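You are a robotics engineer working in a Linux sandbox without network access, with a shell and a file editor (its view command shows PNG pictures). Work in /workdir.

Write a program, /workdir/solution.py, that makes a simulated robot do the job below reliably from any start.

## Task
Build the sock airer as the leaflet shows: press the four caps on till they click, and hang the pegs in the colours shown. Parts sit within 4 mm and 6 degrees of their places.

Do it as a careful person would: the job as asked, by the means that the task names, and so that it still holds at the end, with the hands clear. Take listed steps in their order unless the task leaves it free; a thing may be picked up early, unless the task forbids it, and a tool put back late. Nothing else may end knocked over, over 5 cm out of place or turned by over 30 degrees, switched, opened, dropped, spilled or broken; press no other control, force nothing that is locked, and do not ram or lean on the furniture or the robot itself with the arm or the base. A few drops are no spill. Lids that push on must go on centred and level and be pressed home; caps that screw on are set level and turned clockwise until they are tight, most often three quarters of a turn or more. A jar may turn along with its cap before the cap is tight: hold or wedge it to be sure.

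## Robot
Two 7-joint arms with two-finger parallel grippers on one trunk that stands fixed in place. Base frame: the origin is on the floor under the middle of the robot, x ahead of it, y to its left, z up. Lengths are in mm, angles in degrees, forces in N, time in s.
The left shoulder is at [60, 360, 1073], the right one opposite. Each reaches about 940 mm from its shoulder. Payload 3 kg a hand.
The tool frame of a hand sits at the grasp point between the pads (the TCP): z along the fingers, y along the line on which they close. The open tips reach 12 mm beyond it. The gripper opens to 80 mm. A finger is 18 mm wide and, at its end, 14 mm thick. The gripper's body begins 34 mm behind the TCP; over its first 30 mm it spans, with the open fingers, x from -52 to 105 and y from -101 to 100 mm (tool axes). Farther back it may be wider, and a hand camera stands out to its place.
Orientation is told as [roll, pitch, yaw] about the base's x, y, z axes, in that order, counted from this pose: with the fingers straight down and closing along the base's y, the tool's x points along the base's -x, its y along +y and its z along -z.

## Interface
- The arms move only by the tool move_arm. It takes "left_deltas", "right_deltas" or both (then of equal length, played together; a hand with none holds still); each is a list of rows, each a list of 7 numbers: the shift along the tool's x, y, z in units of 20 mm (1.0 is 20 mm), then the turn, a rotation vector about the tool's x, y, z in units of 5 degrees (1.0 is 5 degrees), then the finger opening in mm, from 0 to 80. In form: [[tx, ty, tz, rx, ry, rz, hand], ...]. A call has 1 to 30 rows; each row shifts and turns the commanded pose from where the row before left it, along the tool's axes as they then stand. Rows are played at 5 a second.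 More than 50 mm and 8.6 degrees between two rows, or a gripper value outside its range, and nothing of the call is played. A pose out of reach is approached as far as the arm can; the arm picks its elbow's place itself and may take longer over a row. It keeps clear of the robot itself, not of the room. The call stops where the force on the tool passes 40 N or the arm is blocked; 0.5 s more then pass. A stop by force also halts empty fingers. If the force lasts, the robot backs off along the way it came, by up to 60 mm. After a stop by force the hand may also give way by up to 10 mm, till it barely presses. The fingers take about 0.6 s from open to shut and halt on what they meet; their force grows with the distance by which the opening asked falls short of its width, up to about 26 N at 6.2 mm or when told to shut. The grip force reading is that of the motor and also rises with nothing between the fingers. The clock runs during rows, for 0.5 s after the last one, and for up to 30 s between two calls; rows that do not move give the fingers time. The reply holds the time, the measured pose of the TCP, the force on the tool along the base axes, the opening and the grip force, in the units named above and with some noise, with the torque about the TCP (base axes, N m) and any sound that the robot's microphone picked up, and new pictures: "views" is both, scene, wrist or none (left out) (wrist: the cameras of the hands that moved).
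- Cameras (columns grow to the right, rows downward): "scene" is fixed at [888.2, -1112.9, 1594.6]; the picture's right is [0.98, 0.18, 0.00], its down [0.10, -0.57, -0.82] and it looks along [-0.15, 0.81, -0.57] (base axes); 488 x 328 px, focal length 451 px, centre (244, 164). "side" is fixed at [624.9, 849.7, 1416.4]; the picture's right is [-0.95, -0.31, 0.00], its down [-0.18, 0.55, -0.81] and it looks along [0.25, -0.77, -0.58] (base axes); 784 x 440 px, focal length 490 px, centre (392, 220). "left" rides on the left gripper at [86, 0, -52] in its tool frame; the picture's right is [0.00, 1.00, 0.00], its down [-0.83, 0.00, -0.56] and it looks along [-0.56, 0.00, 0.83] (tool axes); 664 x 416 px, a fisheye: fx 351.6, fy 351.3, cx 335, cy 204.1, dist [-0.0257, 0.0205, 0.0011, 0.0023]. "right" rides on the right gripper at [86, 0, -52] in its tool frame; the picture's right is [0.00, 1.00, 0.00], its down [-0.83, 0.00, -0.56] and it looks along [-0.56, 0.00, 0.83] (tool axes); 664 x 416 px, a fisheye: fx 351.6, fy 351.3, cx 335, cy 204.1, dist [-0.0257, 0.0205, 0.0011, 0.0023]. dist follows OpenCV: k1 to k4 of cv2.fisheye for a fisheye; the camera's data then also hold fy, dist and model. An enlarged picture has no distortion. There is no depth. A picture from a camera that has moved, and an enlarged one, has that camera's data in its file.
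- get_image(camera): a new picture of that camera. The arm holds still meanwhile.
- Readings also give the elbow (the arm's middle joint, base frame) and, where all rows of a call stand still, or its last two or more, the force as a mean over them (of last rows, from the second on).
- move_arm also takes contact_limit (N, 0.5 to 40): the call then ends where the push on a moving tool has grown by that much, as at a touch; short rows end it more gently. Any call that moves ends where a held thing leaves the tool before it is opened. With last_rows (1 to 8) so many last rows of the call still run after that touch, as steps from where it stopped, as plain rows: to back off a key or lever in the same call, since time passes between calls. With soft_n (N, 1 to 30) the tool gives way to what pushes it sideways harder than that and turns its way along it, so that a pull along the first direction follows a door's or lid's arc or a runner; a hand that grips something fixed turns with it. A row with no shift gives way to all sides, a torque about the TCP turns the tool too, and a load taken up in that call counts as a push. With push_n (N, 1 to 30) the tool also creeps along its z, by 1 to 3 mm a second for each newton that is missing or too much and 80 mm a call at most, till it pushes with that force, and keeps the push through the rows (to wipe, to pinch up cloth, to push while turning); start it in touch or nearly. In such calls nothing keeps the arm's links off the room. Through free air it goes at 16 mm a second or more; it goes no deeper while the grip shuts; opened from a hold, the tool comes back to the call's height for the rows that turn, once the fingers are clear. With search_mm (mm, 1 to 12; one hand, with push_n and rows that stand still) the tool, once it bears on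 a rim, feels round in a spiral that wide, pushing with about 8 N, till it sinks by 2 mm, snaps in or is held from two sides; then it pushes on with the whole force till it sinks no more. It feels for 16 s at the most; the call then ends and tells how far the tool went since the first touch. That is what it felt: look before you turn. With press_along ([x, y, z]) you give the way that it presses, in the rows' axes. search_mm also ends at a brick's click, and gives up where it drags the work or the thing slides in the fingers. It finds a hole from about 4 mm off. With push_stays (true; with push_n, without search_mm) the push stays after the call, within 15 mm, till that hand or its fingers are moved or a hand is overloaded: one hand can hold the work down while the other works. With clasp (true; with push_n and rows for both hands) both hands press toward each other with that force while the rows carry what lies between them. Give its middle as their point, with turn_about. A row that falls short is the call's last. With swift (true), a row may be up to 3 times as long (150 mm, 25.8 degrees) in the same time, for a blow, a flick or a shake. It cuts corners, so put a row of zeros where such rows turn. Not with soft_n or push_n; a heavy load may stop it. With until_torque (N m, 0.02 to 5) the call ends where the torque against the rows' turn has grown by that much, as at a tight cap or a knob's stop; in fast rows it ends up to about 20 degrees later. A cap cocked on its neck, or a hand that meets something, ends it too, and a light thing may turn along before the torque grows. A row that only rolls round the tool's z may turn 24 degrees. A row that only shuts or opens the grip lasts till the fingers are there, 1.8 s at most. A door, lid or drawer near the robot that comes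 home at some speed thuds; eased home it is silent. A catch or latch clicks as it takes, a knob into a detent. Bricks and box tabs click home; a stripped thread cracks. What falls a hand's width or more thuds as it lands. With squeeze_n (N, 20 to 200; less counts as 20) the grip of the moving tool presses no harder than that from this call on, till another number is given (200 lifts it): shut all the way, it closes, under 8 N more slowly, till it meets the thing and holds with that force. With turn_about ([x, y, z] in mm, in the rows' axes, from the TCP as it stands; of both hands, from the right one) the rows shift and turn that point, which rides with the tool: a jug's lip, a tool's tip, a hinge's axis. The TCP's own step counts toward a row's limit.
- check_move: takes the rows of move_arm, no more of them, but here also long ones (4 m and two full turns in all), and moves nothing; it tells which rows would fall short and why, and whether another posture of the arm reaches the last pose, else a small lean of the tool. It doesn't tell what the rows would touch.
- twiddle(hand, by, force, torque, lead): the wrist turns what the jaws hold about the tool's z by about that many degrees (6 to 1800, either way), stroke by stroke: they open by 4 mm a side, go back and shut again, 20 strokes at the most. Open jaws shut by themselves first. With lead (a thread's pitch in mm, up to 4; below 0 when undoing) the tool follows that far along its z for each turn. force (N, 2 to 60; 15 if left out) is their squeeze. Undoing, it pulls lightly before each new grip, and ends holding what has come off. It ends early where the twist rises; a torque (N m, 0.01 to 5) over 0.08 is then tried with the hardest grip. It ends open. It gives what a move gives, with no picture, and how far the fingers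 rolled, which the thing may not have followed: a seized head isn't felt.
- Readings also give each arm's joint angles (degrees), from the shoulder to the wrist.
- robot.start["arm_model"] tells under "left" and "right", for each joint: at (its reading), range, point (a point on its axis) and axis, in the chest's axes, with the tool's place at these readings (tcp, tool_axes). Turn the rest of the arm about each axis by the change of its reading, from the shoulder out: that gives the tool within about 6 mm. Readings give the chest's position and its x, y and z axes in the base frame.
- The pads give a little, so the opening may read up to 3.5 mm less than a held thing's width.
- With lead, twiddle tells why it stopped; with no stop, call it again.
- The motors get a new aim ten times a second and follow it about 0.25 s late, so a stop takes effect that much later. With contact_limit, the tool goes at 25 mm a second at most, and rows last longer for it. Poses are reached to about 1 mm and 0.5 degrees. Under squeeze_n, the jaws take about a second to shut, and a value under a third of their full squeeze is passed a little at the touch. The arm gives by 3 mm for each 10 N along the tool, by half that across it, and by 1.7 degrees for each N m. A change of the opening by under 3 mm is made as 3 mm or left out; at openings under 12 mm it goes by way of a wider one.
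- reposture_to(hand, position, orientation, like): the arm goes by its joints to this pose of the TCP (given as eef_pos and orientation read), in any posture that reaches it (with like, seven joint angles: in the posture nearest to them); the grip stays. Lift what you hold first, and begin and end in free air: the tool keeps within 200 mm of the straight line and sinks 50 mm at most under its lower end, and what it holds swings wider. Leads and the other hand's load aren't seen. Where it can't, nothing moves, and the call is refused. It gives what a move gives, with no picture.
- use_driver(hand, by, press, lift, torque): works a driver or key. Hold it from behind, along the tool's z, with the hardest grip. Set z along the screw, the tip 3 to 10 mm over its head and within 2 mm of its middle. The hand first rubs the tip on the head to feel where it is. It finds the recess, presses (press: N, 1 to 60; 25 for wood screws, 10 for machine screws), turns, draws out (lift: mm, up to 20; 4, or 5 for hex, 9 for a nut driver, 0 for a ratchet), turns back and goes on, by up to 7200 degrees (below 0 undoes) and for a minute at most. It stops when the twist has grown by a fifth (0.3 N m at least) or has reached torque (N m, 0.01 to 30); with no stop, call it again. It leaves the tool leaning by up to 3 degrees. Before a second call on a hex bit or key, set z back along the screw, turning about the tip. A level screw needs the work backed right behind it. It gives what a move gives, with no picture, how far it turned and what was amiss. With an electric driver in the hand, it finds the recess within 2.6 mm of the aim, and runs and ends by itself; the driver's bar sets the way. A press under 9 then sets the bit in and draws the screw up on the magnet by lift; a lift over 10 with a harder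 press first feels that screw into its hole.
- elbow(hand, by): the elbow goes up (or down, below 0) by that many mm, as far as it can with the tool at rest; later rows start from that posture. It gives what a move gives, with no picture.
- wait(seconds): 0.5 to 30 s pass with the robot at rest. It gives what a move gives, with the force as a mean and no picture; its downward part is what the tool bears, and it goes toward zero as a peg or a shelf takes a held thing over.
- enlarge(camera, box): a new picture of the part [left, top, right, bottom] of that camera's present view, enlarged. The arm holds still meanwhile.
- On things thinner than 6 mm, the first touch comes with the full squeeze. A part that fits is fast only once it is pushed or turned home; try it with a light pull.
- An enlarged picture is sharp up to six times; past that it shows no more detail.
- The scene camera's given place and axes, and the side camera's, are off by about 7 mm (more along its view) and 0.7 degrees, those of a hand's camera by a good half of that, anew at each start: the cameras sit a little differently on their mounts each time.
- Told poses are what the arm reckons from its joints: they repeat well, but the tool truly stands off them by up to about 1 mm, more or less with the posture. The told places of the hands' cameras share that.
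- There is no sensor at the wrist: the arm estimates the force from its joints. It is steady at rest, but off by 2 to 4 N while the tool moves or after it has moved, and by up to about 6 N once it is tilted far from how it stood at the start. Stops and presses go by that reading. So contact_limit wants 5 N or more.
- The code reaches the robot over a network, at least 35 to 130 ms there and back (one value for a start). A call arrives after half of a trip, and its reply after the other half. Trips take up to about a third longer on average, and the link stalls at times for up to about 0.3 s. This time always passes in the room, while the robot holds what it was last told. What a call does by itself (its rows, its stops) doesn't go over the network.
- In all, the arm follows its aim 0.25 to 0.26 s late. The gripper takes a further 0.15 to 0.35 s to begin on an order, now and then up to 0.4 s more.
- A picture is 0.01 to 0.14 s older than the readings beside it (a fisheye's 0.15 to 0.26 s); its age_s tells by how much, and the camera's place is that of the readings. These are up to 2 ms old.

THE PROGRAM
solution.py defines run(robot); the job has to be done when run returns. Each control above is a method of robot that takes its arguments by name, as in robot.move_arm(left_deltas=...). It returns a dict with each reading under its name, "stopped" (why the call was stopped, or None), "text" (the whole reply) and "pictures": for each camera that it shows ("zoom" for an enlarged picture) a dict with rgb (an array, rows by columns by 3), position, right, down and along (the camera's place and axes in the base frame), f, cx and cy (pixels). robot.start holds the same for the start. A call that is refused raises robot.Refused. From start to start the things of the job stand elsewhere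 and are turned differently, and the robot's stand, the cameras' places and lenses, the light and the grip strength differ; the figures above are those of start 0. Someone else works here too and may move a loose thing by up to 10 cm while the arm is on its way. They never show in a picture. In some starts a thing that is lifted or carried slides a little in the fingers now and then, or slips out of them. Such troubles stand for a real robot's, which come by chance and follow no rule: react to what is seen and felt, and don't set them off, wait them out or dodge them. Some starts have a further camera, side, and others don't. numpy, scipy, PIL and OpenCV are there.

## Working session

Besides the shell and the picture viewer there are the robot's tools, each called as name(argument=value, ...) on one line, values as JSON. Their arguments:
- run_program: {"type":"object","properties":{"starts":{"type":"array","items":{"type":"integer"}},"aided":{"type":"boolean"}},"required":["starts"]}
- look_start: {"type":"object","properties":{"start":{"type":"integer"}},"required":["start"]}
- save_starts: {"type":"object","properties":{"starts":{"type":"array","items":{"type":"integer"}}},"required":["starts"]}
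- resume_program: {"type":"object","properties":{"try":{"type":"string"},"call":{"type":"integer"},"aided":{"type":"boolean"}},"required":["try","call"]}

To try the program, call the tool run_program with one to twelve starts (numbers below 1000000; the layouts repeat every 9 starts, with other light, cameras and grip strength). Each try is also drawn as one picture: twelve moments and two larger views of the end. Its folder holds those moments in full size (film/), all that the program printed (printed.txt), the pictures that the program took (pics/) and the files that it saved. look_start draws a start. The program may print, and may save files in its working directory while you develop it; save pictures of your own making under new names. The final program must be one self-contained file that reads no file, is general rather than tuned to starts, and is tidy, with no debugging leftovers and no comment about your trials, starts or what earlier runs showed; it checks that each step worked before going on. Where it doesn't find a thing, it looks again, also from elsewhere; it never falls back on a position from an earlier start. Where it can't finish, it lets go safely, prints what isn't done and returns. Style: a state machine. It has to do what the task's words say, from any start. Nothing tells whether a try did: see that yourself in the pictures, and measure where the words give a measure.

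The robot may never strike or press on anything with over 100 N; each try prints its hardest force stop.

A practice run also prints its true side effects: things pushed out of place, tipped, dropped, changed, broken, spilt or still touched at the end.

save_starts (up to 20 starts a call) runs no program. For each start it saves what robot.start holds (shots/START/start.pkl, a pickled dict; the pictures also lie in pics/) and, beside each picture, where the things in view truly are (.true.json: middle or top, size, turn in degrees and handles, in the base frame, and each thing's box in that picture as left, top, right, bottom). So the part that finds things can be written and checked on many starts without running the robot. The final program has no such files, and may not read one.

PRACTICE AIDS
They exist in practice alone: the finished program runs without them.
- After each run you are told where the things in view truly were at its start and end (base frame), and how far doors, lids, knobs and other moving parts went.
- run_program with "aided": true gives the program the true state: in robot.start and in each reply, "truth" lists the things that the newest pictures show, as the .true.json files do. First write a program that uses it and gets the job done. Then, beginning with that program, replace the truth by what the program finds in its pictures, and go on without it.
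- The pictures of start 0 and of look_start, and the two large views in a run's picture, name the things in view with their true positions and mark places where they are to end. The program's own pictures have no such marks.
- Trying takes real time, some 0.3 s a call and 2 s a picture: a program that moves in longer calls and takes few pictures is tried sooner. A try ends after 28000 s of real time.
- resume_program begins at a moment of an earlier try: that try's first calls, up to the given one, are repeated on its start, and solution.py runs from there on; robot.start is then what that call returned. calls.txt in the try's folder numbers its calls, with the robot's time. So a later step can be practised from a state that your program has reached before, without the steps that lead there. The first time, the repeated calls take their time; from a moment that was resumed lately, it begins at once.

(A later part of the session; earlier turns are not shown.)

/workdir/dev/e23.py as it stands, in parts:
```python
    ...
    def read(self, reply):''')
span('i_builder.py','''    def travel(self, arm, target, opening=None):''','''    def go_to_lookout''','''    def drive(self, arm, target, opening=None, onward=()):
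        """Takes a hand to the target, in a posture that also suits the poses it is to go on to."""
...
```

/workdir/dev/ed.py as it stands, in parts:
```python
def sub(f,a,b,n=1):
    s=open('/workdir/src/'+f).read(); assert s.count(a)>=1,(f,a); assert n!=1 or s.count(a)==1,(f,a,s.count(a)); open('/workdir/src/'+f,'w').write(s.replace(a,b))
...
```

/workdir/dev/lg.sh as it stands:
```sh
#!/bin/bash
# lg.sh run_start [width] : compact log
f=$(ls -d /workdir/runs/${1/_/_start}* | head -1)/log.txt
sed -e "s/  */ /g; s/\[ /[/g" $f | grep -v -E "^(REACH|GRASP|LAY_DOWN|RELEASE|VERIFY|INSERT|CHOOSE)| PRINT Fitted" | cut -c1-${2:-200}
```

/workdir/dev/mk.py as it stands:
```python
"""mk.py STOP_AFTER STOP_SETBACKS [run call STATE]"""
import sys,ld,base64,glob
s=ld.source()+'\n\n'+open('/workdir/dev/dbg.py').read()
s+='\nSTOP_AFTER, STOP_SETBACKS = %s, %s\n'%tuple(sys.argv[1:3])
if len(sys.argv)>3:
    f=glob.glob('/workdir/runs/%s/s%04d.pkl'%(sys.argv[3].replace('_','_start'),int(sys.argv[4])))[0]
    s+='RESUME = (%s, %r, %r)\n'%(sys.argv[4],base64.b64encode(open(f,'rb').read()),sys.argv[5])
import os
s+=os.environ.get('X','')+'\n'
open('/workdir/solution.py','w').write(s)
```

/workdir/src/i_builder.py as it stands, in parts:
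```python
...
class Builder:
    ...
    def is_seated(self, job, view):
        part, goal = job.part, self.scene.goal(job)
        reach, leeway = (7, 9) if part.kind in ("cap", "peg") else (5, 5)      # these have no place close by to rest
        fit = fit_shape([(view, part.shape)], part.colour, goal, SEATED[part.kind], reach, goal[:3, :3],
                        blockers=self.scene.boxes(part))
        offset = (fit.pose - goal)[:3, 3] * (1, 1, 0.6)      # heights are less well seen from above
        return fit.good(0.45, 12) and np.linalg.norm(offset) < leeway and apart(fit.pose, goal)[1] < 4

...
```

```bash
cd /workdir; cat src/hi_fishing.py; sed -n 1,140p src/c_shapes.py
```

```text
# --------------------------------------------------------------------------
# Fishing a part out of a tight place
# --------------------------------------------------------------------------

PALM = pose_of(-70 * UP)
JAW_OPENINGS = (44, 80)
DRAG_GAP = 3.0       # between the finger tips and a part that they are about to press on


@dataclass
class Touches:
    """Tool poses from which the fingers would shift a part, and its poses once they have."""
    opening: float
    tools: np.ndarray
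    strokes: np.ndarray      # how the hand moves meanwhile
    outcomes: np.ndarray
    costs: np.ndarray
    presses: bool = False    # the finger tips come down on the part before the stroke

    def only(self, which):
        return replace(self, tools=self.tools[which], strokes=self.strokes[which], outcomes=self.outcomes[which],
                       costs=self.costs[which])

    @property
    def worth(self):
        return np.exp(-self.costs).sum()


@dataclass
class Catch:
    """An arm, one touch on a part, and the way from it out to free air."""
    arm: Arm
    part: Part
    touch: Touches
    way_out: list

    def room_from(self, other):
        return hand_room(np.array(self.way_out), self.touch.opening, Boxes(other.boxes)).min()


def poses_of(positions, axes=np.eye(3)):
    poses = np.tile(np.eye(4), (len(positions), 1, 1))
    poses[:, :3, :3], poses[:, :3, 3] = axes, positions
    return poses


def swivels(points, angles, shifts):
    """The motions that turn things about these points, and then shift them."""
    turns = Rotation.from_rotvec(np.outer(angles, UP), degrees=True).as_matrix()
    return poses_of(points + shifts, turns) @ poses_of(-points)


def fingers_at(part, pose, spots, yaws, chance):
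    """Tool poses at spots on a part's axis, at any lean, with the tips below the axis; the lower, the surer."""
    deepest = place(LAID_DOWN[part.kind][0], spots)[:, 2] + 1
    leans, sinks = chance.uniform(-28, 58, len(spots)), chance.uniform(TIP_GAP + 2, deepest)
    axes = Rotation.from_euler("ZY", np.c_[yaws, leans], degrees=True).as_matrix() @ FINGERS_DOWN
    offsets = np.outer(tip_reach(leans) - sinks, UP) - axes[:, :, 2] * (6, 6, 0)
    return poses_of(place(pose, spots) + offsets, axes), 0.3 * np.clip(7 - sinks, 0, None)


def random_pinches(part, opening, chance, count):
    """The jaws may shut askew and off centre: they gather the part up as they shut."""
    skews, asides = chance.uniform(-1, 1, (2, count)) * [[55], [opening / 2 - 12]]
    if part.kind == "cap":
        pose, spots = pose_of(part.centre - CAP_HEIGHT / 2 * UP), np.tile(part.shape.centre, (count, 1))
        in_line, skews = chance.uniform(0, 360, count), 0 * skews
    else:
        pose = part.pose @ part.levelling @ twists(part.kind, part.pose)[0]
        spots = chance.choice(part.shape.core[2:-1], count)
        in_line = heading(pose[:3, part.shape.axis]) + chance.choice((0, 180), count)
    tools, costs = fingers_at(part, pose, spots, in_line, chance)
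    jaws = swivels(tools[:, :3, 3], skews, 0)[:, :3, :3] @ tools[:, :3, 1:2]
    motions = swivels(place(pose, spots), skews, asides[:, None] * jaws[..., 0])
    costs += np.abs(skews) / 25 + np.abs(asides) / 12
    return Touches(opening, motions @ tools, np.zeros((count, 3)), motions @ pose, costs)


def random_nudges(part, chance, count):
    """The shut fingers push the part at its side or at an end, and it swings as it slides."""
    shape, is_cap = part.shape, part.kind == "cap"
    at_end, from_last = chance.random((2, count)) < [[0.3 * (not is_cap)], [0.5]]
    slants = chance.uniform(-1, 1, count) * np.where(at_end, 8, 90 if is_cap else 45)
    headings = heading(part.pose[:3, shape.axis]) + 180 * from_last + 90 * ~at_end + slants
    ways = np.c_[np.cos(np.radians(headings)), np.sin(np.radians(headings)), np.zeros(count)]
    spots = shape.core[np.where(at_end, -1 * from_last, chance.integers(0, len(shape.core), count))]
    spots = np.tile(shape.centre, (count, 1)) if is_cap else spots
    yaws = headings + 90 * chance.integers(0, 4, count) + chance.uniform(-1, 1, count) * np.where(at_end, 12, 45)
    tools, costs = fingers_at(part, part.pose, spots, yaws, chance)
    lengths, run_ups, asides = chance.uniform((15, 0, -10), (70, 14, 10), (count, 3)).T
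    lengths *= 1 + at_end
    tools = shifted(tools, (asides * at_end)[:, None] * np.cross(ways, UP) - (18 + run_ups[:, None]) * ways)
    points, outcomes = place(part.pose, spots), np.tile(part.pose, (count, 1, 1))
    for step in [lengths[:, None] * ways / 6] * 6:
        levers = points - spread(outcomes, shape.centre[None])[:, 0]
        swings = np.cross(levers, step)[:, 2] / (np.sum(levers ** 2, axis=1) + (0.4 * shape.length) ** 2)
        points, outcomes = points + step, swivels(points, np.degrees(swings) * ~at_end, step) @ outcomes
    return Touches(0, tools, (lengths + run_ups)[:, None] * ways, outcomes, costs + lengths / 100)


def random_drags(part, chance, count):
    """The shut fingers press on a flat part and draw it lengthwise, which needs no room beside it."""
    lengthwise = part.pose[:3, part.shape.axis]
    tops = chance.choice(part.core[1:15], count) + (part.centre[2] - TABLE + DRAG_GAP) * UP
    yaws, leans, asides, lengths = chance.uniform((0, -28, -9, -140), (360, 58, 9, 140), (count, 4)).T
    axes = Rotation.from_euler("ZY", np.c_[yaws, leans], degrees=True).as_matrix() @ FINGERS_DOWN
    edges = TIP * axes[:, :, 2] - FINGER_HALF * axes[:, :, 0] * np.sign(axes[:, 2:, 0])
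    tools = poses_of(tops - edges + np.outer(asides, np.cross(lengthwise, UP)), axes)
    strokes = np.outer(lengths, lengthwise)
    costs = 1.5 + np.abs(asides) / 6 + np.abs(lengths) / 200
    return Touches(0, tools, strokes, poses_of(strokes) @ part.pose, costs, presses=True)


class Angler:
    """Finds pinches on a part, and ways to them, among all that stands there but the ignored parts."""

    def __init__(self, scene, part, ignored=()):
        self.scene, self.part, self.ignored = scene, part, ignored
        others = scene.boxes(part, *ignored)
        self.others, self.obstacles = Boxes(others), Boxes(others + part.boxes)
        # The part touches what it lies on, so its bulk is taken a little less than it is.
        self.bulk = np.vstack([balls(points, min(ball_room(place(part.pose, points), 0, self.others), radius) - 2)
                               for points, radius in ((part.shape.skin, 0), (part.shape.core, 5.5))])
        self.chance = np.random.default_rng()

    def touches(self, count):
        """The sets of touches for which there is room."""
        for opening in JAW_OPENINGS:
            pinches = random_pinches(self.part, opening, self.chance, count)
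            pinches = pinches.only(self.has_room(pinches.outcomes))
            for jaws in map(finger_balls, np.linspace(opening, 10, 4)):
                pinches = pinches.only(ball_room(spread(pinches.tools, jaws[:, :3]), jaws[:, 3], self.others) > 0.5)
            yield pinches.only(hand_room(pinches.tools, opening, self.obstacles) > 0.8)

    def has_room(self, poses):
        return ball_room(spread(poses, self.bulk[:, :3]), self.bulk[:, 3], self.others) > 0.8

    def has_way(self, poses):
        """Whether the part gets to these poses without passing through anything."""
        core, shares = self.part.core, np.linspace(0.1, 0.9, 9)[:, None, None, None]
        rooms = self.others.distance(core + shares * (spread(poses, self.part.shape.core) - core))
        return rooms.min((0, 2)) > min(self.others.distance(core).min(), 5.5) - 3

    def room(self, tools, touches):
        """The clearance of the hand at these poses, with the part that each touch has put in it."""
        held = spread(tools @ inverse(touches.tools) @ touches.outcomes, self.bulk[:, :3])
        return np.minimum(hand_room(tools, touches.opening, self.obstacles), ball_room(held, self.bulk[:, 3], self.others))

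    def reaches(self, arm, tools, guess=None):
        """Which of these poses the arm can take, and its postures there."""
        if not len(tools):
            return np.zeros(0, bool), np.zeros((0, 7))
        postures, margins = arm.kinematics.solve(tools, guess, 16 if guess is None else 4)
        return (margins > 0) & (arm_room(arm, postures, self.obstacles) > 0), postures

    def prospects(self, arms, count=4000):
        """Each arm with the touches that it can reach; the best first."""
        found = []
        for touches in self.touches(count):
            touches = touches.only(slice(count // 12))
            touches = touches.only(self.has_way(touches.outcomes))
            for arm in arms:
                reached, postures = self.reaches(arm, touches.tools)
                if touches.strokes.any():
                    reached &= self.reaches(arm, shifted(touches.tools, touches.strokes), postures)[0]
                if reached.any():
                    found.append((arm, touches.only(reached)))
        return sorted(found, key=lambda item: -item[1].worth)

    def promising(self, arms):
        return self.prospects(arms)

    def catch(self, arms):
        for arm, touches in self.promising(arms):
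            root, way = self.wriggle(arm, touches)
            if way:
                touch = touches.only([root])
                return Catch(arm, self.part, touch, [shifted(way[0], touch.strokes[0])] + self.smoothed(way, touch))
        return None

    def wriggle(self, arm, touches, rounds=90, brood=300):
        """Grows a tree of small steps from the touches till one gets to where the hand can rise freely."""
        chance, poses = self.chance, touches.tools
        roots, parents = np.arange(len(poses)), np.full(len(poses), -1)
        rooms, postures = self.room(poses, touches), self.reaches(arm, poses)[1]
        for _ in range(rounds):
            palms = (poses @ PALM)[:, :3, 3]
            _, cells, crowds = np.unique(np.c_[palms // 15, poses[:, :2, 1] // 0.12], axis=0,
                                         return_inverse=True, return_counts=True)
            outward = np.linalg.norm((palms - self.scene.base.centre)[:, :2], axis=1)
            odds = np.exp(outward / 25 + np.minimum(rooms, 8) / 4 - touches.costs[roots]) / crowds[cells.ravel()] ** 2
            picked = chance.choice(len(poses), brood, p=odds / odds.sum())
            turns = Rotation.from_rotvec(chance.uniform(-2.5, 2.5, (brood, 3)), degrees=True).as_matrix()
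            steps = poses_of(chance.uniform(-8, 8, (brood, 3)) * chance.choice((0.4, 1), (brood, 1)), turns)
            new = poses[picked] @ PALM @ steps @ inverse(PALM)
            new_rooms = self.room(new, touches.only(roots[picked]))
            keep = np.flatnonzero(new_rooms > np.minimum(rooms[picked], 3))
            reached, new_postures = self.reaches(arm, new[keep], postures[picked[keep]])
            keep = keep[reached]
            free = len(poses) + np.flatnonzero(new_rooms[keep] > 15)
            poses, postures = np.vstack([poses, new[keep]]), np.vstack([postures, new_postures[reached]])
            rooms = np.r_[rooms, new_rooms[keep]]
            roots, parents = np.r_[roots, roots[picked[keep]]], np.r_[parents, picked[keep]]
            for rise in range(20, 260, 20):
                free = free[self.room(raised(poses[free], rise), touches.only(roots[free])) > 15]
            if len(free):
                chain = [min(free, key=lambda k: touches.costs[roots[k]])]
                while parents[chain[0]] >= 0:
                    chain.insert(0, parents[chain[0]])
                return chain[0], list(poses[chain])
        return None, None

    def smoothed(self, way, touch):
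        for _, k in itertools.product(range(8), range(1, len(way) - 1)):
            middle = between(way[k - 1], way[k + 1], 0.5)
            before, after = self.room(np.array([way[k], middle]), touch)
            way[k] = middle if after >= min(before, 6) else way[k]
        return way


class Nudger(Angler):
    """Finds nudges that bring a part to where it can be pinched."""

    def touches(self, count):
        is_flat = self.part.kind in ("leg", "rail", "bar") and not self.part.askew
        for sample in (random_nudges, random_drags)[:1 + is_flat]:
            nudges = sample(self.part, self.chance, 3 * count)
            nudges = nudges.only(self.has_room(nudges.outcomes))
            nudges = nudges.only(self.scene.ground[cells_of(spread(nudges.outcomes, self.part.shape.core))].min(1) > 5)
            nudges = nudges.only(self.room(nudges.tools, nudges) > 1.5)
            for share in np.linspace(1, 0, 10, endpoint=False):
                tools = raised(shifted(nudges.tools, share * nudges.strokes), -(DRAG_GAP + 1) * nudges.presses)
                nudges = nudges.only(hand_room(tools, 0, self.others) > 1)
            yield nudges

    def room(self, tools, touches):
        return hand_room(tools, 0, self.obstacles)

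    def promising(self, arms):
        """Of each arm's best nudges, those after which a hand can reach a pinch."""
        found = []
        for arm, nudges in self.prospects(arms):
            nudges = nudges.only(np.argsort(nudges.costs - np.linalg.norm(nudges.strokes, axis=1) / 50)[:30])
            anglers = (Angler(self.scene, replace(self.part, pose=pose), [self.part, *self.ignored])
                       for pose in nudges.outcomes)
            worths = np.array([sum(touches.worth for _, touches in angler.prospects(arms, 800)) for angler in anglers])
            if worths.any():
                costs = nudges.costs - np.log(np.clip(worths, 1e-3, 4))
                found.append((arm, replace(nudges, costs=costs).only((worths > 0) & (costs < costs.min() + 1.5))))
        return sorted(found, key=lambda item: item[1].costs.min())


def way_to_free(part, hauler, tactic):
    """The airer's way to the place where this tactic works best on the part, or None."""
    scene, arms, choices = hauler.scene, hauler.arms, []
    ignored = scene.pegs_round(part)
    for cost, way in hauler.ways_aside():
        with scene.airer_at(way[-1]):
            prospects = tactic(scene, part, ignored).prospects(arms, 2000)
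        if prospects:
            choices.append((cost - min(np.log(prospects[0][1].worth), 3), way))
    ways = (way for _, way in sorted(choices, key=lambda choice: choice[0]) if hauler.can_go_and_return(way))
    for way in itertools.islice(ways, 5):
        with scene.airer_at(way[-1]):
            if tactic(scene, part, ignored).catch(arms):
                return way
    return None

# --------------------------------------------------------------------------
# The parts of the kit
# --------------------------------------------------------------------------

TABLE = 740.0
TRAY_HALF = np.array([95.8, 151.0])
TRAY_FLOOR, TRAY_RIM, SOCKET_TOP = 6.0, 16.6, 35.8
SOCKET_X, SOCKET_Y, SOCKET_HALF, MOUTH_HALF = 73.0, 128.0, 11.4, 8.3
LEG_SHOULDER, LEG_LENGTH = 174.0, 212.0
SLAT = 12.0           # thickness of rails and bars
PEG_HOLES = (75.0, 25.0, -25.0, -75.0)
PEG_NECK, PEG_LENGTH, PEG_IN_BLOCK = 68.0, 84.0, 4.0
CAP_HEIGHT = 19.5
BLOCK_HEIGHT, BLOCK_MARGIN = 32.0, 21.0
LEAFLET_HEIGHT = 270.0
ROWS = {"far": SOCKET_X, "near": -SOCKET_X}
SIDES = {"right": -SOCKET_Y, "left": SOCKET_Y}

# Colours as log(R/G) and log(B/G) less those of the table, and how far they may stray.
COLOURS = {
    "table": (0.0, 0.0, 0.10), "teal": (-1.05, 0.21, 0.62), "white": (-0.20, 0.20, 0.15),
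    "grey": (-0.27, 0.28, 0.17), "wood": (0.03, -0.15, 0.11), "red": (0.90, 0.10, 0.42),
    "yellow": (0.03, -1.05, 0.55), "purple": (0.17, 0.85, 0.36), "blue": (-0.58, 0.73, 0.36)}
PEG_COLOURS = ("red", "yellow", "purple", "blue")
PEG_FADE = {"red": 0.2, "yellow": 0.55, "purple": 0.25, "blue": 0.4}      # the likeness that is left on a peg's outline


def ring(radius, z, centre=(0, 0), count=32):
    angles = np.linspace(0, 2 * np.pi, count, endpoint=False)
    return np.c_[centre[0] + radius * np.cos(angles), centre[1] + radius * np.sin(angles), np.full(count, z)]


def lathe(*profile):
    return np.vstack([ring(radius, z) for radius, z in profile])


def rounded(half_x, half_y, radius, z):
    """The corners of a rectangle with rounded corners, counter-clockwise."""
    arcs = []
    for quarter, (sx, sy) in enumerate(((1, 1), (-1, 1), (-1, -1), (1, -1))):
        angles = np.radians(90 * quarter + np.linspace(0, 90, 5))
        arcs.append(np.c_[sx * (half_x - radius) + radius * np.cos(angles),
                          sy * (half_y - radius) + radius * np.sin(angles), np.full(5, z)])
    return np.vstack(arcs)


def along_loop(corners, spacing):
    """Evenly spaced points on a closed line, and its tangents there."""
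    loop = np.vstack([corners, corners[:1]])
    steps = np.diff(loop, axis=0)
    run = np.r_[0, np.cumsum(np.linalg.norm(steps, axis=1))]
    at = np.arange(spacing / 2, run[-1], spacing)
    index = np.searchsorted(run, at) - 1
    return loop[index] + unit(steps[index]) * (at - run[index])[:, None], unit(steps[index])


def face_edges(loops):
    """Edge points of a flat face, as rows of point, way out of the face, and face normal."""
    rows = []
    for corners, spacing, is_hole, normal in loops:
        points, tangents = along_loop(corners, spacing)
        out = np.cross(tangents, UP) * (-1 if is_hole else 1)
        rows.append(np.c_[points, out, np.tile(normal, (len(points), 1))])
    return np.vstack(rows)


@dataclass
class Shape:
    """What a part looks like and how much room it takes, in its own frame."""
    solids: list                 # convex pieces, for the outline
    boxes: list                  # for clearances and lines of sight
    creases: np.ndarray = field(default_factory=lambda: np.zeros((0, 9)))
    axis: int = 2                # the long axis, or the axis of a round part
    width: float = 0.0           # across the fingers

    def __post_init__(self):
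        self.corners = np.vstack(self.solids or [self.creases[:, :3]])
        self.centre = (self.corners.min(0) + self.corners.max(0)) / 2
        skins = [place(pose, grid(*[np.linspace(-h, h, max(2, int(h / 7) + 1)) for h in half]))
                 for pose, half in self.boxes]
        self.skin = np.vstack(skins or [self.corners])
        self.length = np.ptp(self.corners[:, self.axis])
        self.core = self.centre + np.outer(np.linspace(-0.45, 0.45, 19), self.length * np.eye(3)[self.axis])


def tiles(corners, along_x, along_y):
    """Cuts a slab into pieces, which stay convex in a fisheye's picture."""
    xs, ys = (np.linspace(corners[:, k].min(), corners[:, k].max(), n + 1) for k, n in enumerate((along_x, along_y)))
    return [np.unique(np.clip(corners, (xs[i], ys[j], -1e3), (xs[i + 1], ys[j + 1], 1e3)), axis=0)
            for i in range(along_x) for j in range(along_y)]


def slat_shape(half_length, half_width, holes):
    loops = []
    for side in (1, -1):
        z = side * SLAT / 2
        loops.append((rounded(half_length, half_width, 6, z), 4.0, False, side * UP))
        loops += [(ring(radius, z, (x, 0)), 1.3, True, side * UP) for x, radius in holes]
    body = np.vstack([rounded(half_length, half_width, 6, z) for z in (-SLAT / 2, SLAT / 2)])
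    bulk = box((-half_length, half_length), (-half_width, half_width), (-SLAT / 2, SLAT / 2))
    return Shape(tiles(body, 5, 1), [bulk], face_edges(loops), axis=0, width=2 * half_width)


def socket_edges():
    """The edges round a socket's top, and those at the foot of the chamfer in its mouth."""
    rows = []
    for out in map(direction, (0, 90, 180, 270)):
        across = np.linspace(-0.9, 0.9, 14)[:, None] * np.cross(UP, out)
        rows.append(np.c_[SOCKET_HALF * (out + across) + SOCKET_TOP * UP, np.tile((*-UP, *out), (14, 1))])
        rows.append(np.c_[MOUTH_HALF * (out + across) + (SOCKET_TOP - 1.7) * UP,
                          np.tile((*-out, *unit(UP - out)), (14, 1))])
    return np.vstack(rows)


def base_shape():
    hx, hy = TRAY_HALF
    levels = ((3.5, 0.0), (2.6, 2.0), (0.0, TRAY_RIM - 1.2), (1.0, TRAY_RIM))
    tray = np.vstack([rounded(hx - inset, hy - inset, 11 - inset, z) for inset, z in levels])
    solids, creases = tiles(tray, 3, 5), []
    boxes = [box((-hx, hx), (-hy, hy), (0, TRAY_FLOOR))]
    for side in (1, -1):
        boxes.append(box((side * (hx - 3), side * hx), (-hy, hy), (0, TRAY_RIM)))
        boxes.append(box((-hx, hx), (side * (hy - 3), side * hy), (0, TRAY_RIM)))
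    for x, y in grid((SOCKET_X, -SOCKET_X), (SOCKET_Y, -SOCKET_Y)):
        xs, ys = (x - SOCKET_HALF, x + SOCKET_HALF), (y - SOCKET_HALF, y + SOCKET_HALF)
        solids.append(grid(xs, ys, (TRAY_FLOOR, SOCKET_TOP)))
        boxes.append(box(xs, ys, (0, SOCKET_TOP)))
        creases.append(socket_edges() + np.r_[x, y, np.zeros(7)])
    return Shape(solids, boxes, np.vstack(creases), axis=1)


def leg_shape():
    def square(half, *heights):
        return grid((-half, half), (-half, half), heights)
    solids = [np.vstack([square(6, 0), square(8, 3, 60)]), square(8, 60, 120), square(8, 120, LEG_SHOULDER),
              lathe((5, LEG_SHOULDER), (5, LEG_LENGTH - 6), (1.9, LEG_LENGTH))]
    boxes = [box((-8, 8), (-8, 8), (0, LEG_SHOULDER)), box((-5, 5), (-5, 5), (LEG_SHOULDER, LEG_LENGTH))]
    return Shape(solids, boxes, width=16.0)
```

```bash
cd /workdir/dev; cat > /tmp/e.py <<'EOF'
from ed import *
sub('i_builder.py','''      # these have no place close by to rest''','''      # these cannot rest just beside the seat''')
EOF
PYTHONPATH=.:$PYTHONPATH python3 /tmp/e.py; ./lg.sh 037_608 160 | head -40; ls ../runs/037_start608/s03*.pkl; python3 mk.py 8 4 037_608 315 RETRIEVE
```

```text
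LOOK_ROUND #0 t=0
READ_LEAFLET #18 t=28
 PRINT Pegs from left to right: {'far': ['purple', 'purple', 'blue', 'blue'], 'near': ['red', 'red', 'yellow', 'yellow']}
TAKE_STOCK #20 t=30
 STOCK {'peg': 8, 'rail': 2, 'cap': 4, 'leg': 4, 'bar': 2} base [845.4 6.9] 12 cpu 9
BRING_HOME #20 t=30
 PLAN right bar (624,-93) y90 l0 -> SPOT (735,-490) y-30 l0 m57 o38/38 cpu 3s
 fit #23 bar 0.84/483 e0.4 moved [0.1 0.5 0. ] [0. 0. -0.1] err [0.5 0.6 0. ]
 fit #23 bar 0.73/403 e0.1 moved [0.1 -4.7 0. ] [-0. 0. 0.] 
 fit #23 bar 0.73/403 e0.1 moved [-0.1 9.3 0. ] [-0. 0. 0.] 
 fit #23 bar 0.54/497 e0.1 moved [0.1 -6.3 0. ] [-0. -0. -0.] 
 fit #23 bar 0.76/488 e0.4 moved [0.2 -12.9 0. ] [0. 0. -0.] 
 fit #23 bar 0.76/488 e0.4 moved [-0. 1.1 0. ] [0. 0. -0.] 
 fit #23 bar 0.76/488 e0.4 moved [-0.2 15.1 0. ] [0. 0. -0.] 
 fit #23 bar 0.84/483 e0.3 moved [0.3 -21. 0. ] [0. 0. -0.] err [0.5 0.7 0. ]
 fit #23 bar 0.85/483 e0.4 moved [0.1 -7. 0. ] [0. 0. -0.] err [0.5 0.6 0. ]
 fit #23 bar 0.85/483 e0.4 moved [-0.1 7. 0. ] [0. 0. -0.] err [0.5 0.6 0. ]
 fit #23 bar 0.58/440 e0.0 moved [-0.1 4. 0. ] [0. -0. -0.] err [0.7 -16.3 0. ]
 fit #23 bar 0.56/420 e0.1 moved [0. -2.5 0. ] [0. 0. -0.] 
 fit #23 bar 0.82/402 e0.9 moved [0. -1.5 0. ] [0. 0. 0.] 
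 fit #23 bar 0.82/402 e0.9 moved [-0.1 12.5 0. ] [0. 0. 0.] 
 fit #23 bar 0.58/354 e0.0 moved [-0.1 5.8 0. ] [0. 0. -0.] 
 fit #23 bar 0.80/314 e0.8 moved [0.2 -9.6 0. ] [0. 0. 0.] 
 fit #23 bar 0.79/314 e0.8 moved [0. 4.4 0. ] [0. 0. 0.] 
 fit #23 bar 0.96/326 e1.0 moved [1.2 0.2 0. ] [0. -0. -0.1] err [1.4 -0. 0. ]
 #28 t=58 r 8.0 [624.6, -93.5, 753.7] F [1.0, 0.5, 0.0] w 37.9 
 #29 t=59 r [624.6, -93.5, 753.7] F [0.7, 0.7, 0.6] w 25.3 
 #32 t=67 r 8.0 [735.2, -489.5, 753.7] F [0.1, 0.6, 3.0] w 25.3 
BRING_HOME #34 t=70
 PLAN right bar (676,-75) y88 l29 -> SPOT (735,-420) y150 l30 m54 o38/38 cpu 1s
 fit #36 bar 0.96/424 e0.9 moved [-0.9 -0.2 0. ] [0. -0. -0.1] err [0.5 -0.2 0. ]
 #41 t=82 r 8.0 [675.0, -75.2, 756.8] F [1.5, 0.5, 0.3] w 38.2 
 #45 t=86 r [675.8, -75.4, 756.4] F [-1.0, 1.5, 1.2] w 25.3 
 #47 t=89 r [753.9, -222.2, 893.3] F [-0.3, -0.7, -0.4] w 0.0 STOPPED stopped in row 6 (right hand): the held thing left the tool; the commanded pose is now the
 TROUBLE the bar has slipped from the right hand
 PRINT Setback in LAY_DOWN: the bar has slipped from the right hand
RECOVER #47 t=89
LOOK_ROUND #49 t=91
TAKE_STOCK #58 t=108
 STOCK {'peg': 8, 'cap': 4, 'rail': 2, 'leg': 4, 'bar': 2} base [845.2 7.1] 12 cpu 22
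../runs/037_start608/s0308.pkl
../runs/037_start608/s0315.pkl
../runs/037_start608/s0326.pkl
../runs/037_start608/s0328.pkl
../runs/037_start608/s0337.pkl
../runs/037_start608/s0344.pkl
../runs/037_start608/s0355.pkl
../runs/037_start608/s0357.pkl
../runs/037_start608/s0366.pkl
../runs/037_start608/s0373.pkl
../runs/037_start608/s0381.pkl
../runs/037_start608/s0383.pkl
../runs/037_start608/s0392.pkl
../runs/037_start608/s0399.pkl
```

resume_program(try="037_start608", call=315, aided=true)

```text
start 608: the program ran to its end; ended at 686 s after 41 calls; force stops 0; side effects: none; picture: runs/038_start608/film.png
truly, at the start (base frame, mm): teal airer base middle [846.0, 7.0, 758.0], turned -78.0 degrees; white airer leg middle [816.0, 223.0, 748.0], turned -92.0 degrees; white airer leg middle [851.0, 262.0, 748.0], turned -89.0 degrees; white airer leg middle [832.0, 311.0, 748.0], turned -90.0 degrees; white airer leg middle [862.0, 380.0, 748.0], turned -83.0 degrees; grey end rail middle [624.0, 307.0, 746.0], turned 2.0 degrees; wooden peg bar middle [624.0, -94.0, 746.0], turned -89.0 degrees; grey end rail middle [672.0, 281.0, 746.0], turned 2.0 degrees; wooden peg bar middle [675.0, -75.0, 746.0], turned -91.0 degrees; red dolly peg middle [873.0, -307.0, 786.0], turned -116.0 degrees; red dolly peg middle [810.0, -327.0, 786.0], turned -116.0 degrees; yellow dolly peg middle [849.0, -245.0, 786.0], turned -116.0 degrees; yellow dolly peg middle [834.0, -388.0, 786.0], turned -116.0 degrees; purple dolly peg middle [791.0, -367.0, 786.0], turned -116.0 degrees; purple dolly peg middle [893.0, -266.0, 786.0], turned -116.0 degrees; blue dolly peg middle [854.0, -347.0, 786.0], turned -116.0 degrees
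truly, at the end (base frame, mm): teal airer base middle [688.0, -4.0, 758.0], turned -90.0 degrees; white airer leg middle [761.0, 124.0, 852.0], turned -180.0 degrees; white airer leg middle [615.0, 124.0, 852.0], turned 180.0 degrees; white airer leg middle [761.0, -132.0, 852.0], turned -90.0 degrees; white airer leg middle [615.0, -132.0, 852.0], turned 180.0 degrees; grey end rail middle [688.0, -132.0, 926.0], turned -90.0 degrees; wooden peg bar middle [760.0, -3.0, 938.0], turned -90.0 degrees; grey end rail middle [688.0, 125.0, 926.0], turned -90.0 degrees; wooden peg bar middle [615.0, -3.0, 938.0], turned 90.0 degrees; red dolly peg middle [873.0, -307.0, 786.0], turned -116.0 degrees; red dolly peg middle [811.0, -327.0, 786.0], turned -116.0 degrees; yellow dolly peg middle [850.0, -245.0, 786.0], turned -116.0 degrees; yellow dolly peg middle [834.0, -388.0, 786.0], turned -116.0 degrees; purple dolly peg middle [792.0, -366.0, 787.0], turned -114.0 degrees; purple dolly peg middle [893.0, -266.0, 786.0], turned -116.0 degrees; blue dolly peg middle [854.0, -347.0, 786.0], turned -116.0 degrees
#323 Setback in GRASP: the bar stands on its edge
halted at 356
```

```bash
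cd /workdir/dev; ./lg.sh 038_608 170 | grep -v " fit " | head -60
```

```text
RETRIEVE #315 t=0
 PLAN right bar (710,-278) y102 l0 -> SPOT (713,-477) y150 l0 m58 o38/38 cpu 2s
 #319 t=608 r 8.0 [711.6, -278.4, 763.1] F [-0.7, 0.3, -0.5] w 37.6 
 #322 t=611 r [710.7, -279.0, 763.1] F [0.2, 1.0, -0.4] w 11.7 
 TROUBLE the bar stands on its edge
 PRINT Setback in GRASP: the bar stands on its edge
RECOVER #323 t=612
 #325 t=619 r 8.0 [711.7, -482.3, 770.1] F [-0.6, 0.7, 0.4] w 11.7 
LOOK_ROUND #327 t=622
TAKE_STOCK #336 t=639
 STOCK {'peg': 8, 'cap': 4, 'bar': 1} base [691.3 -2. ] 0 cpu 8
 PLAN right bar (733,-490) y-28 l0 -> near bar (618,-2) y89 l0 m61 o38/38 cpu 0s
SIGHT_SEAT #336 t=639
 #345 t=670 r 8.0 [735.7, -490.1, 754.3] F [0.5, 1.1, 0.2] w 37.4 
 #346 t=671 r [735.6, -490.0, 754.3] F [-0.8, -1.0, -0.1] w 25.3 
ALIGN #347 t=672
 !! #349 wooden peg bar is at [613.0, -4.0, 974.0] model [613.7 -2.8 979. ] HELD
 load #349 bar best 0.99 slid [1.2 0.2 3.4] [0. 0.2 0.3] err [0.5 -0. 1.7] cpu 0.1
 load #351 bar best 0.99 slid [-0. 0. -0.] [-0.1 -0. -0. ] err [0.2 -0.4 1.1] cpu 0.1
 #353 t=683 r 12 [615.2, -1.7, 951.1] F [0.3, -0.4, 2.0] w 25.0 
 PRINT halted at 356
END t=686 calls 356 cpu 16 rss 335
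```

```bash
cd /workdir/dev; ./lg.sh 037_600 170 | grep -v " fit " | sed -n '/#3[0-9][0-9]/,$p' | head -70
```

```text
 #301 t=557 r 8.0 [769.7, -595.8, 755.3] F [-1.3, -1.0, -1.1] w 38.4 
 #305 t=560 r [770.2, -596.1, 756.3] F [0.1, -0.4, -1.5] w 25.4 
ALIGN #306 t=562
 load #308 bar best 0.76 slid [0.3 -0.9 -0.3] [0.3 -0. 0.1] err [-0.4 -0.3 0.6] cpu 3.8
 #313 t=577 r 12 [758.8, 6.1, 948.4] F [-0.4, -1.1, 0.3] w 25.4 
 PLAN right bar (770,-525) y0 l0 -> near bar (612,4) y90 l0 m62 o38/38 cpu 0s
SIGHT_SEAT #316 t=580
 #327 t=597 r 8.0 [770.1, -526.3, 754.9] F [0.6, 0.1, -1.7] w 38.4 
 #331 t=600 r [769.6, -525.3, 753.5] F [-1.6, -1.2, -1.3] w 25.4 
ALIGN #332 t=602
 DROP near bar row 5 of 20 [773. -406. 899.8]
 #334 t=605 r [760.4, -304.3, 958.7] F [0.0, -0.8, -1.1] w 0.0 
 TROUBLE the bar has slipped from the right hand
 PRINT Setback in ALIGN: the bar has slipped from the right hand
RECOVER #334 t=605
LOOK_ROUND #335 t=606
TAKE_STOCK #344 t=622
 STOCK {'peg': 8, 'cap': 4, 'bar': 1} base [686.8 5.4] 0 cpu 23
 FALLEN bar wood [753.3 -419.5 781.9] axis [84. 50. 20.] askew
LOOK_CLOSER #344 t=622
TAKE_STOCK #351 t=660
 STOCK {'cap': 4, 'peg': 8, 'bar': 1} base [686.8 5.4] 0 cpu 37
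 FALLEN bar wood [752.7 -419. 782.5] axis [-84. -49. -20.] askew
RETRIEVE #351 t=660
 WAY right 8 [655.1 -473.2 769.1] stroke [0. 0. 0.] out [648. -482.3 794.3] cost 1.2 outcome [766. -455.1 782.5] [-97. -16. -20.] cpu 4
 PLAN right bar (655,-473) y9 l-18 -> SPOT (637,-433) y-29 l-6 m30 o44/38 cpu 4s
FISH #351 t=660
 #353 t=696 r 10 [655.0, -473.6, 769.1] F [1.9, -0.2, -1.7] w 43.9 
 #354 t=698 r [654.9, -474.1, 768.9] F [-1.2, 0.0, -1.6] w 11.8 
 #355 t=699 r 10 [648.1, -481.0, 794.5] F [0.3, 2.1, -1.4] w 11.8 
 #357 t=704 r 8.0 [636.7, -434.5, 765.6] F [0.7, -0.5, 0.2] w 11.8 STOP 
LOOK_ROUND #359 t=707
TAKE_STOCK #368 t=721
 STOCK {'peg': 8, 'cap': 4, 'bar': 1} base [686.5 5.6] 0 cpu 26
 PLAN right bar (735,-490) y150 l19 -> near bar (613,5) y90 l19 m56 o38/38 cpu 0s
SIGHT_SEAT #368 t=721
 !! #371 wooden peg bar is at [735.0, -490.0, 784.0] model [735. -490. 746.] 
 !! #371 yellow dolly peg is at [805.0, -543.0, 790.0] model [806.4 -549.5 786. ] 
 TROUBLE the bar is not where it was
 PRINT Setback in REACH: the bar is not where it was
RECOVER #375 t=766
LOOK_ROUND #375 t=766
TAKE_STOCK #384 t=784
 PRINT Not seen yet: wood bar
 STOCK {'peg': 8, 'cap': 4} base [686.8 5.7] 0 cpu 22
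LOOK_CLOSER #384 t=784
TAKE_STOCK #391 t=820
 STOCK {'cap': 4, 'peg': 8, 'bar': 1} base [686.8 5.7] 0 cpu 25
 FALLEN bar wood [734.9 -490.1 784. ] axis [85. -47. 22.] askew
RETRIEVE #391 t=820
 PLAN right bar (733,-489) y-29 l-12 -> SPOT (769,-350) y59 l0 m61 o38/38 cpu 1s
 #398 t=856 r 8.0 [732.6, -489.1, 791.6] F [0.5, 0.4, -1.5] w 38.2 
 #399 t=857 r [732.6, -489.0, 791.6] F [0.4, 0.6, -1.3] w 11.5 
 TROUBLE the fingers missed the bar
 PRINT Setback in GRASP: the fingers missed the bar
RECOVER #399 t=857
LOOK_ROUND #401 t=860
TAKE_STOCK #410 t=875
 PRINT Not seen yet: wood bar
 STOCK {'peg': 8, 'cap': 4} base [687.1 5.3] 0 cpu 25
LOOK_CLOSER #410 t=875
TAKE_STOCK #417 t=914
 STOCK {'peg': 8, 'cap': 4, 'bar': 1} base [686.8 5.4] 0 cpu 33
 FALLEN bar wood [734.2 -490.6 784.4] axis [-86. 46. -22.] askew
RETRIEVE #417 t=914
 PLAN right bar (711,-478) y151 l12 -> SPOT (782,-328) y59 l0 m57 o38/38 cpu 2s
 #425 t=958 r 8.0 [713.4, -480.3, 788.3] F [0.3, -0.9, -1.9] w 37.7 
 #429 t=961 r [713.8, -479.3, 787.4] F [2.3, -1.5, -2.7] w 11.8 
 TROUBLE the fingers missed the bar
 PRINT Setback in GRASP: the fingers missed the bar
```

```bash
cd /workdir/dev; python3 mk.py 8 6 037_600 351 RETRIEVE
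```

```text
(no output)
```

resume_program(try="037_start600", call=351, aided=true)

```text
start 600: the program ran to its end; ended at 938 s after 104 calls; force stops 0; side effects: none; picture: runs/039_start600/film.png
truly, at the start (base frame, mm): teal airer base middle [855.0, -8.0, 758.0], turned -98.0 degrees; white airer leg middle [832.0, 205.0, 748.0], turned -86.0 degrees; white airer leg middle [865.0, 274.0, 748.0], turned -92.0 degrees; white airer leg middle [817.0, 316.0, 748.0], turned -86.0 degrees; white airer leg middle [823.0, 387.0, 748.0], turned -101.0 degrees; grey end rail middle [608.0, 270.0, 746.0], turned 2.0 degrees; wooden peg bar middle [638.0, 21.0, 746.0], turned -93.0 degrees; grey end rail middle [675.0, 301.0, 746.0], turned -2.0 degrees; wooden peg bar middle [693.0, -7.0, 746.0], turned -88.0 degrees; red dolly peg middle [850.0, -312.0, 786.0], turned -109.0 degrees; red dolly peg middle [789.0, -338.0, 786.0], turned -109.0 degrees; yellow dolly peg middle [819.0, -253.0, 786.0], turned -109.0 degrees; yellow dolly peg middle [820.0, -397.0, 786.0], turned -109.0 degrees; purple dolly peg middle [774.0, -381.0, 786.0], turned -109.0 degrees; purple dolly peg middle [865.0, -269.0, 786.0], turned -109.0 degrees; blue dolly peg middle [835.0, -354.0, 786.0], turned -109.0 degrees
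truly, at the end (base frame, mm): teal airer base middle [687.0, 5.0, 758.0], turned -90.0 degrees; white airer leg middle [614.0, -124.0, 852.0], turned -180.0 degrees; white airer leg middle [759.0, 133.0, 852.0], turned -180.0 degrees; white airer leg middle [614.0, 132.0, 852.0], turned -180.0 degrees; white airer leg middle [760.0, -123.0, 852.0], turned -90.0 degrees; grey end rail middle [686.0, 133.0, 926.0], turned 90.0 degrees; wooden peg bar middle [614.0, 5.0, 938.0], turned -90.0 degrees; grey end rail middle [687.0, -123.0, 926.0], turned -90.0 degrees; wooden peg bar middle [759.0, 5.0, 938.0], turned -90.0 degrees; red dolly peg middle [850.0, -312.0, 786.0], turned -109.0 degrees; red dolly peg middle [789.0, -338.0, 786.0], turned -109.0 degrees; yellow dolly peg middle [819.0, -253.0, 786.0], turned -109.0 degrees; yellow dolly peg middle [821.0, -399.0, 787.0], turned -108.0 degrees; purple dolly peg middle [773.0, -379.0, 787.0], turned -110.0 degrees; purple dolly peg middle [865.0, -269.0, 786.0], turned -109.0 degrees; blue dolly peg middle [834.0, -352.0, 787.0], turned -105.0 degrees
#357 Setback in FISH: the bar stands on its edge
Not seen yet: wood bar
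#387 Setback in GRASP: the bar stands on its edge
Not seen yet: wood bar
#420 Setback in GRASP: the bar stands on its edge
halted at 455
```

```bash
cd /workdir/dev; ./lg.sh 039_600 170 | grep -v " fit " | head -90
```

```text
RETRIEVE #351 t=0
 WAY right 29 [656.5 -477.8 770.3] stroke [0. 0. 0.] out [579.4 -537.9 777.4] cost 0.7 outcome [751.9 -417.8 782.5] [-83. -52. -20.] cpu 5
 PLAN right bar (656,-477) y32 l-23 -> SPOT (637,-433) y-29 l-11 m30 o44/38 cpu 5s
FISH #351 t=0
 #353 t=674 r 10 [611.6, -494.5, 788.8] F [-0.6, -1.1, -2.4] w 43.9 
 #354 t=678 r 10 [656.6, -478.2, 770.7] F [-1.1, -1.3, -2.0] w 43.9 
 #355 t=679 r [656.7, -478.2, 770.5] F [-1.2, -1.6, -2.2] w 11.5 
 #356 t=683 r 10 [612.1, -493.6, 788.8] F [1.6, -0.4, -1.5] w 11.5 
 #357 t=686 r 10 [579.9, -537.6, 776.8] F [0.6, -1.4, -2.4] w 11.5 
 TROUBLE the bar stands on its edge
 PRINT Setback in FISH: the bar stands on its edge
RECOVER #357 t=686
 #359 t=693 r 8.0 [633.8, -439.3, 772.2] F [-0.2, -0.2, -1.8] w 11.5 
LOOK_ROUND #361 t=696
TAKE_STOCK #370 t=711
 PRINT Not seen yet: wood bar
 STOCK {'peg': 8, 'cap': 4} base [687.1 5.4] 0 cpu 17
LOOK_CLOSER #370 t=711
 !! #373 wooden peg bar is at [736.0, -485.0, 753.0] model [759.4 6.5 938. ] 
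TAKE_STOCK #377 t=742
 STOCK {'peg': 8, 'cap': 4, 'bar': 1} base [687. 5.4] 0 cpu 21
 FALLEN bar wood [736.3 -484.9 753.6] axis [-85. 53. -0.] askew
RETRIEVE #377 t=742
 PLAN right bar (736,-484) y-31 l0 -> SPOT (735,-490) y-30 l0 m58 o38/38 cpu 1s
 #382 t=772 r 8.0 [735.5, -485.3, 761.6] F [2.4, -2.0, -1.9] w 38.4 
 #386 t=775 r [735.0, -484.9, 761.4] F [1.1, -1.9, -1.4] w 11.5 
 TROUBLE the bar stands on its edge
 PRINT Setback in GRASP: the bar stands on its edge
RECOVER #387 t=776
 #390 t=787 r 8.0 [733.3, -493.9, 769.8] F [0.8, 0.2, -1.0] w 11.5 
LOOK_ROUND #392 t=790
TAKE_STOCK #401 t=807
 PRINT Not seen yet: wood bar
 STOCK {'peg': 8, 'cap': 4} base [686.8 5.6] 0 cpu 11
LOOK_CLOSER #401 t=807
 !! #404 wooden peg bar is at [740.0, -481.0, 753.0] model [759.1 6.8 938. ] 
TAKE_STOCK #408 t=832
 STOCK {'cap': 4, 'peg': 8, 'bar': 1} base [686.7 5.6] 0 cpu 13
 FALLEN bar wood [739.7 -481.1 753.8] axis [87. -50. 0.] askew
RETRIEVE #408 t=832
 PLAN right bar (687,-451) y-29 l0 -> SPOT (683,-460) y-30 l0 m56 o38/38 cpu 1s
 #415 t=855 r 8.0 [686.3, -451.5, 760.9] F [-0.1, -0.4, -2.5] w 37.7 
 #419 t=859 r [687.5, -451.1, 760.9] F [0.6, -1.0, 0.1] w 11.8 
 TROUBLE the bar stands on its edge
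 PRINT Setback in GRASP: the bar stands on its edge
RECOVER #420 t=860
 #423 t=871 r 8.0 [785.4, -523.5, 769.2] F [1.0, -0.4, -2.1] w 11.8 
LOOK_ROUND #425 t=874
TAKE_STOCK #434 t=891
 STOCK {'peg': 8, 'cap': 4, 'bar': 1} base [687.5 5.6] 0 cpu 8
 PLAN right bar (735,-491) y-26 l0 -> near bar (614,5) y90 l0 m60 o38/38 cpu 0s
SIGHT_SEAT #434 t=891
 #443 t=921 r 8.0 [734.6, -492.4, 754.0] F [1.1, 0.4, -2.0] w 37.7 
 #445 t=923 r [734.3, -491.9, 753.7] F [0.7, -0.9, -1.6] w 25.4 
ALIGN #446 t=924
 load #448 bar best 0.99 slid [0.1 -0.2 -0.3] [0. -0. -0.] err [-0.6 0.4 0. ] cpu 0.1
 #452 t=935 r 12 [613.8, 5.0, 945.6] F [-1.3, -0.3, 0.9] w 25.4 
 PRINT halted at 455
END t=938 calls 455 cpu 88 rss 394
```

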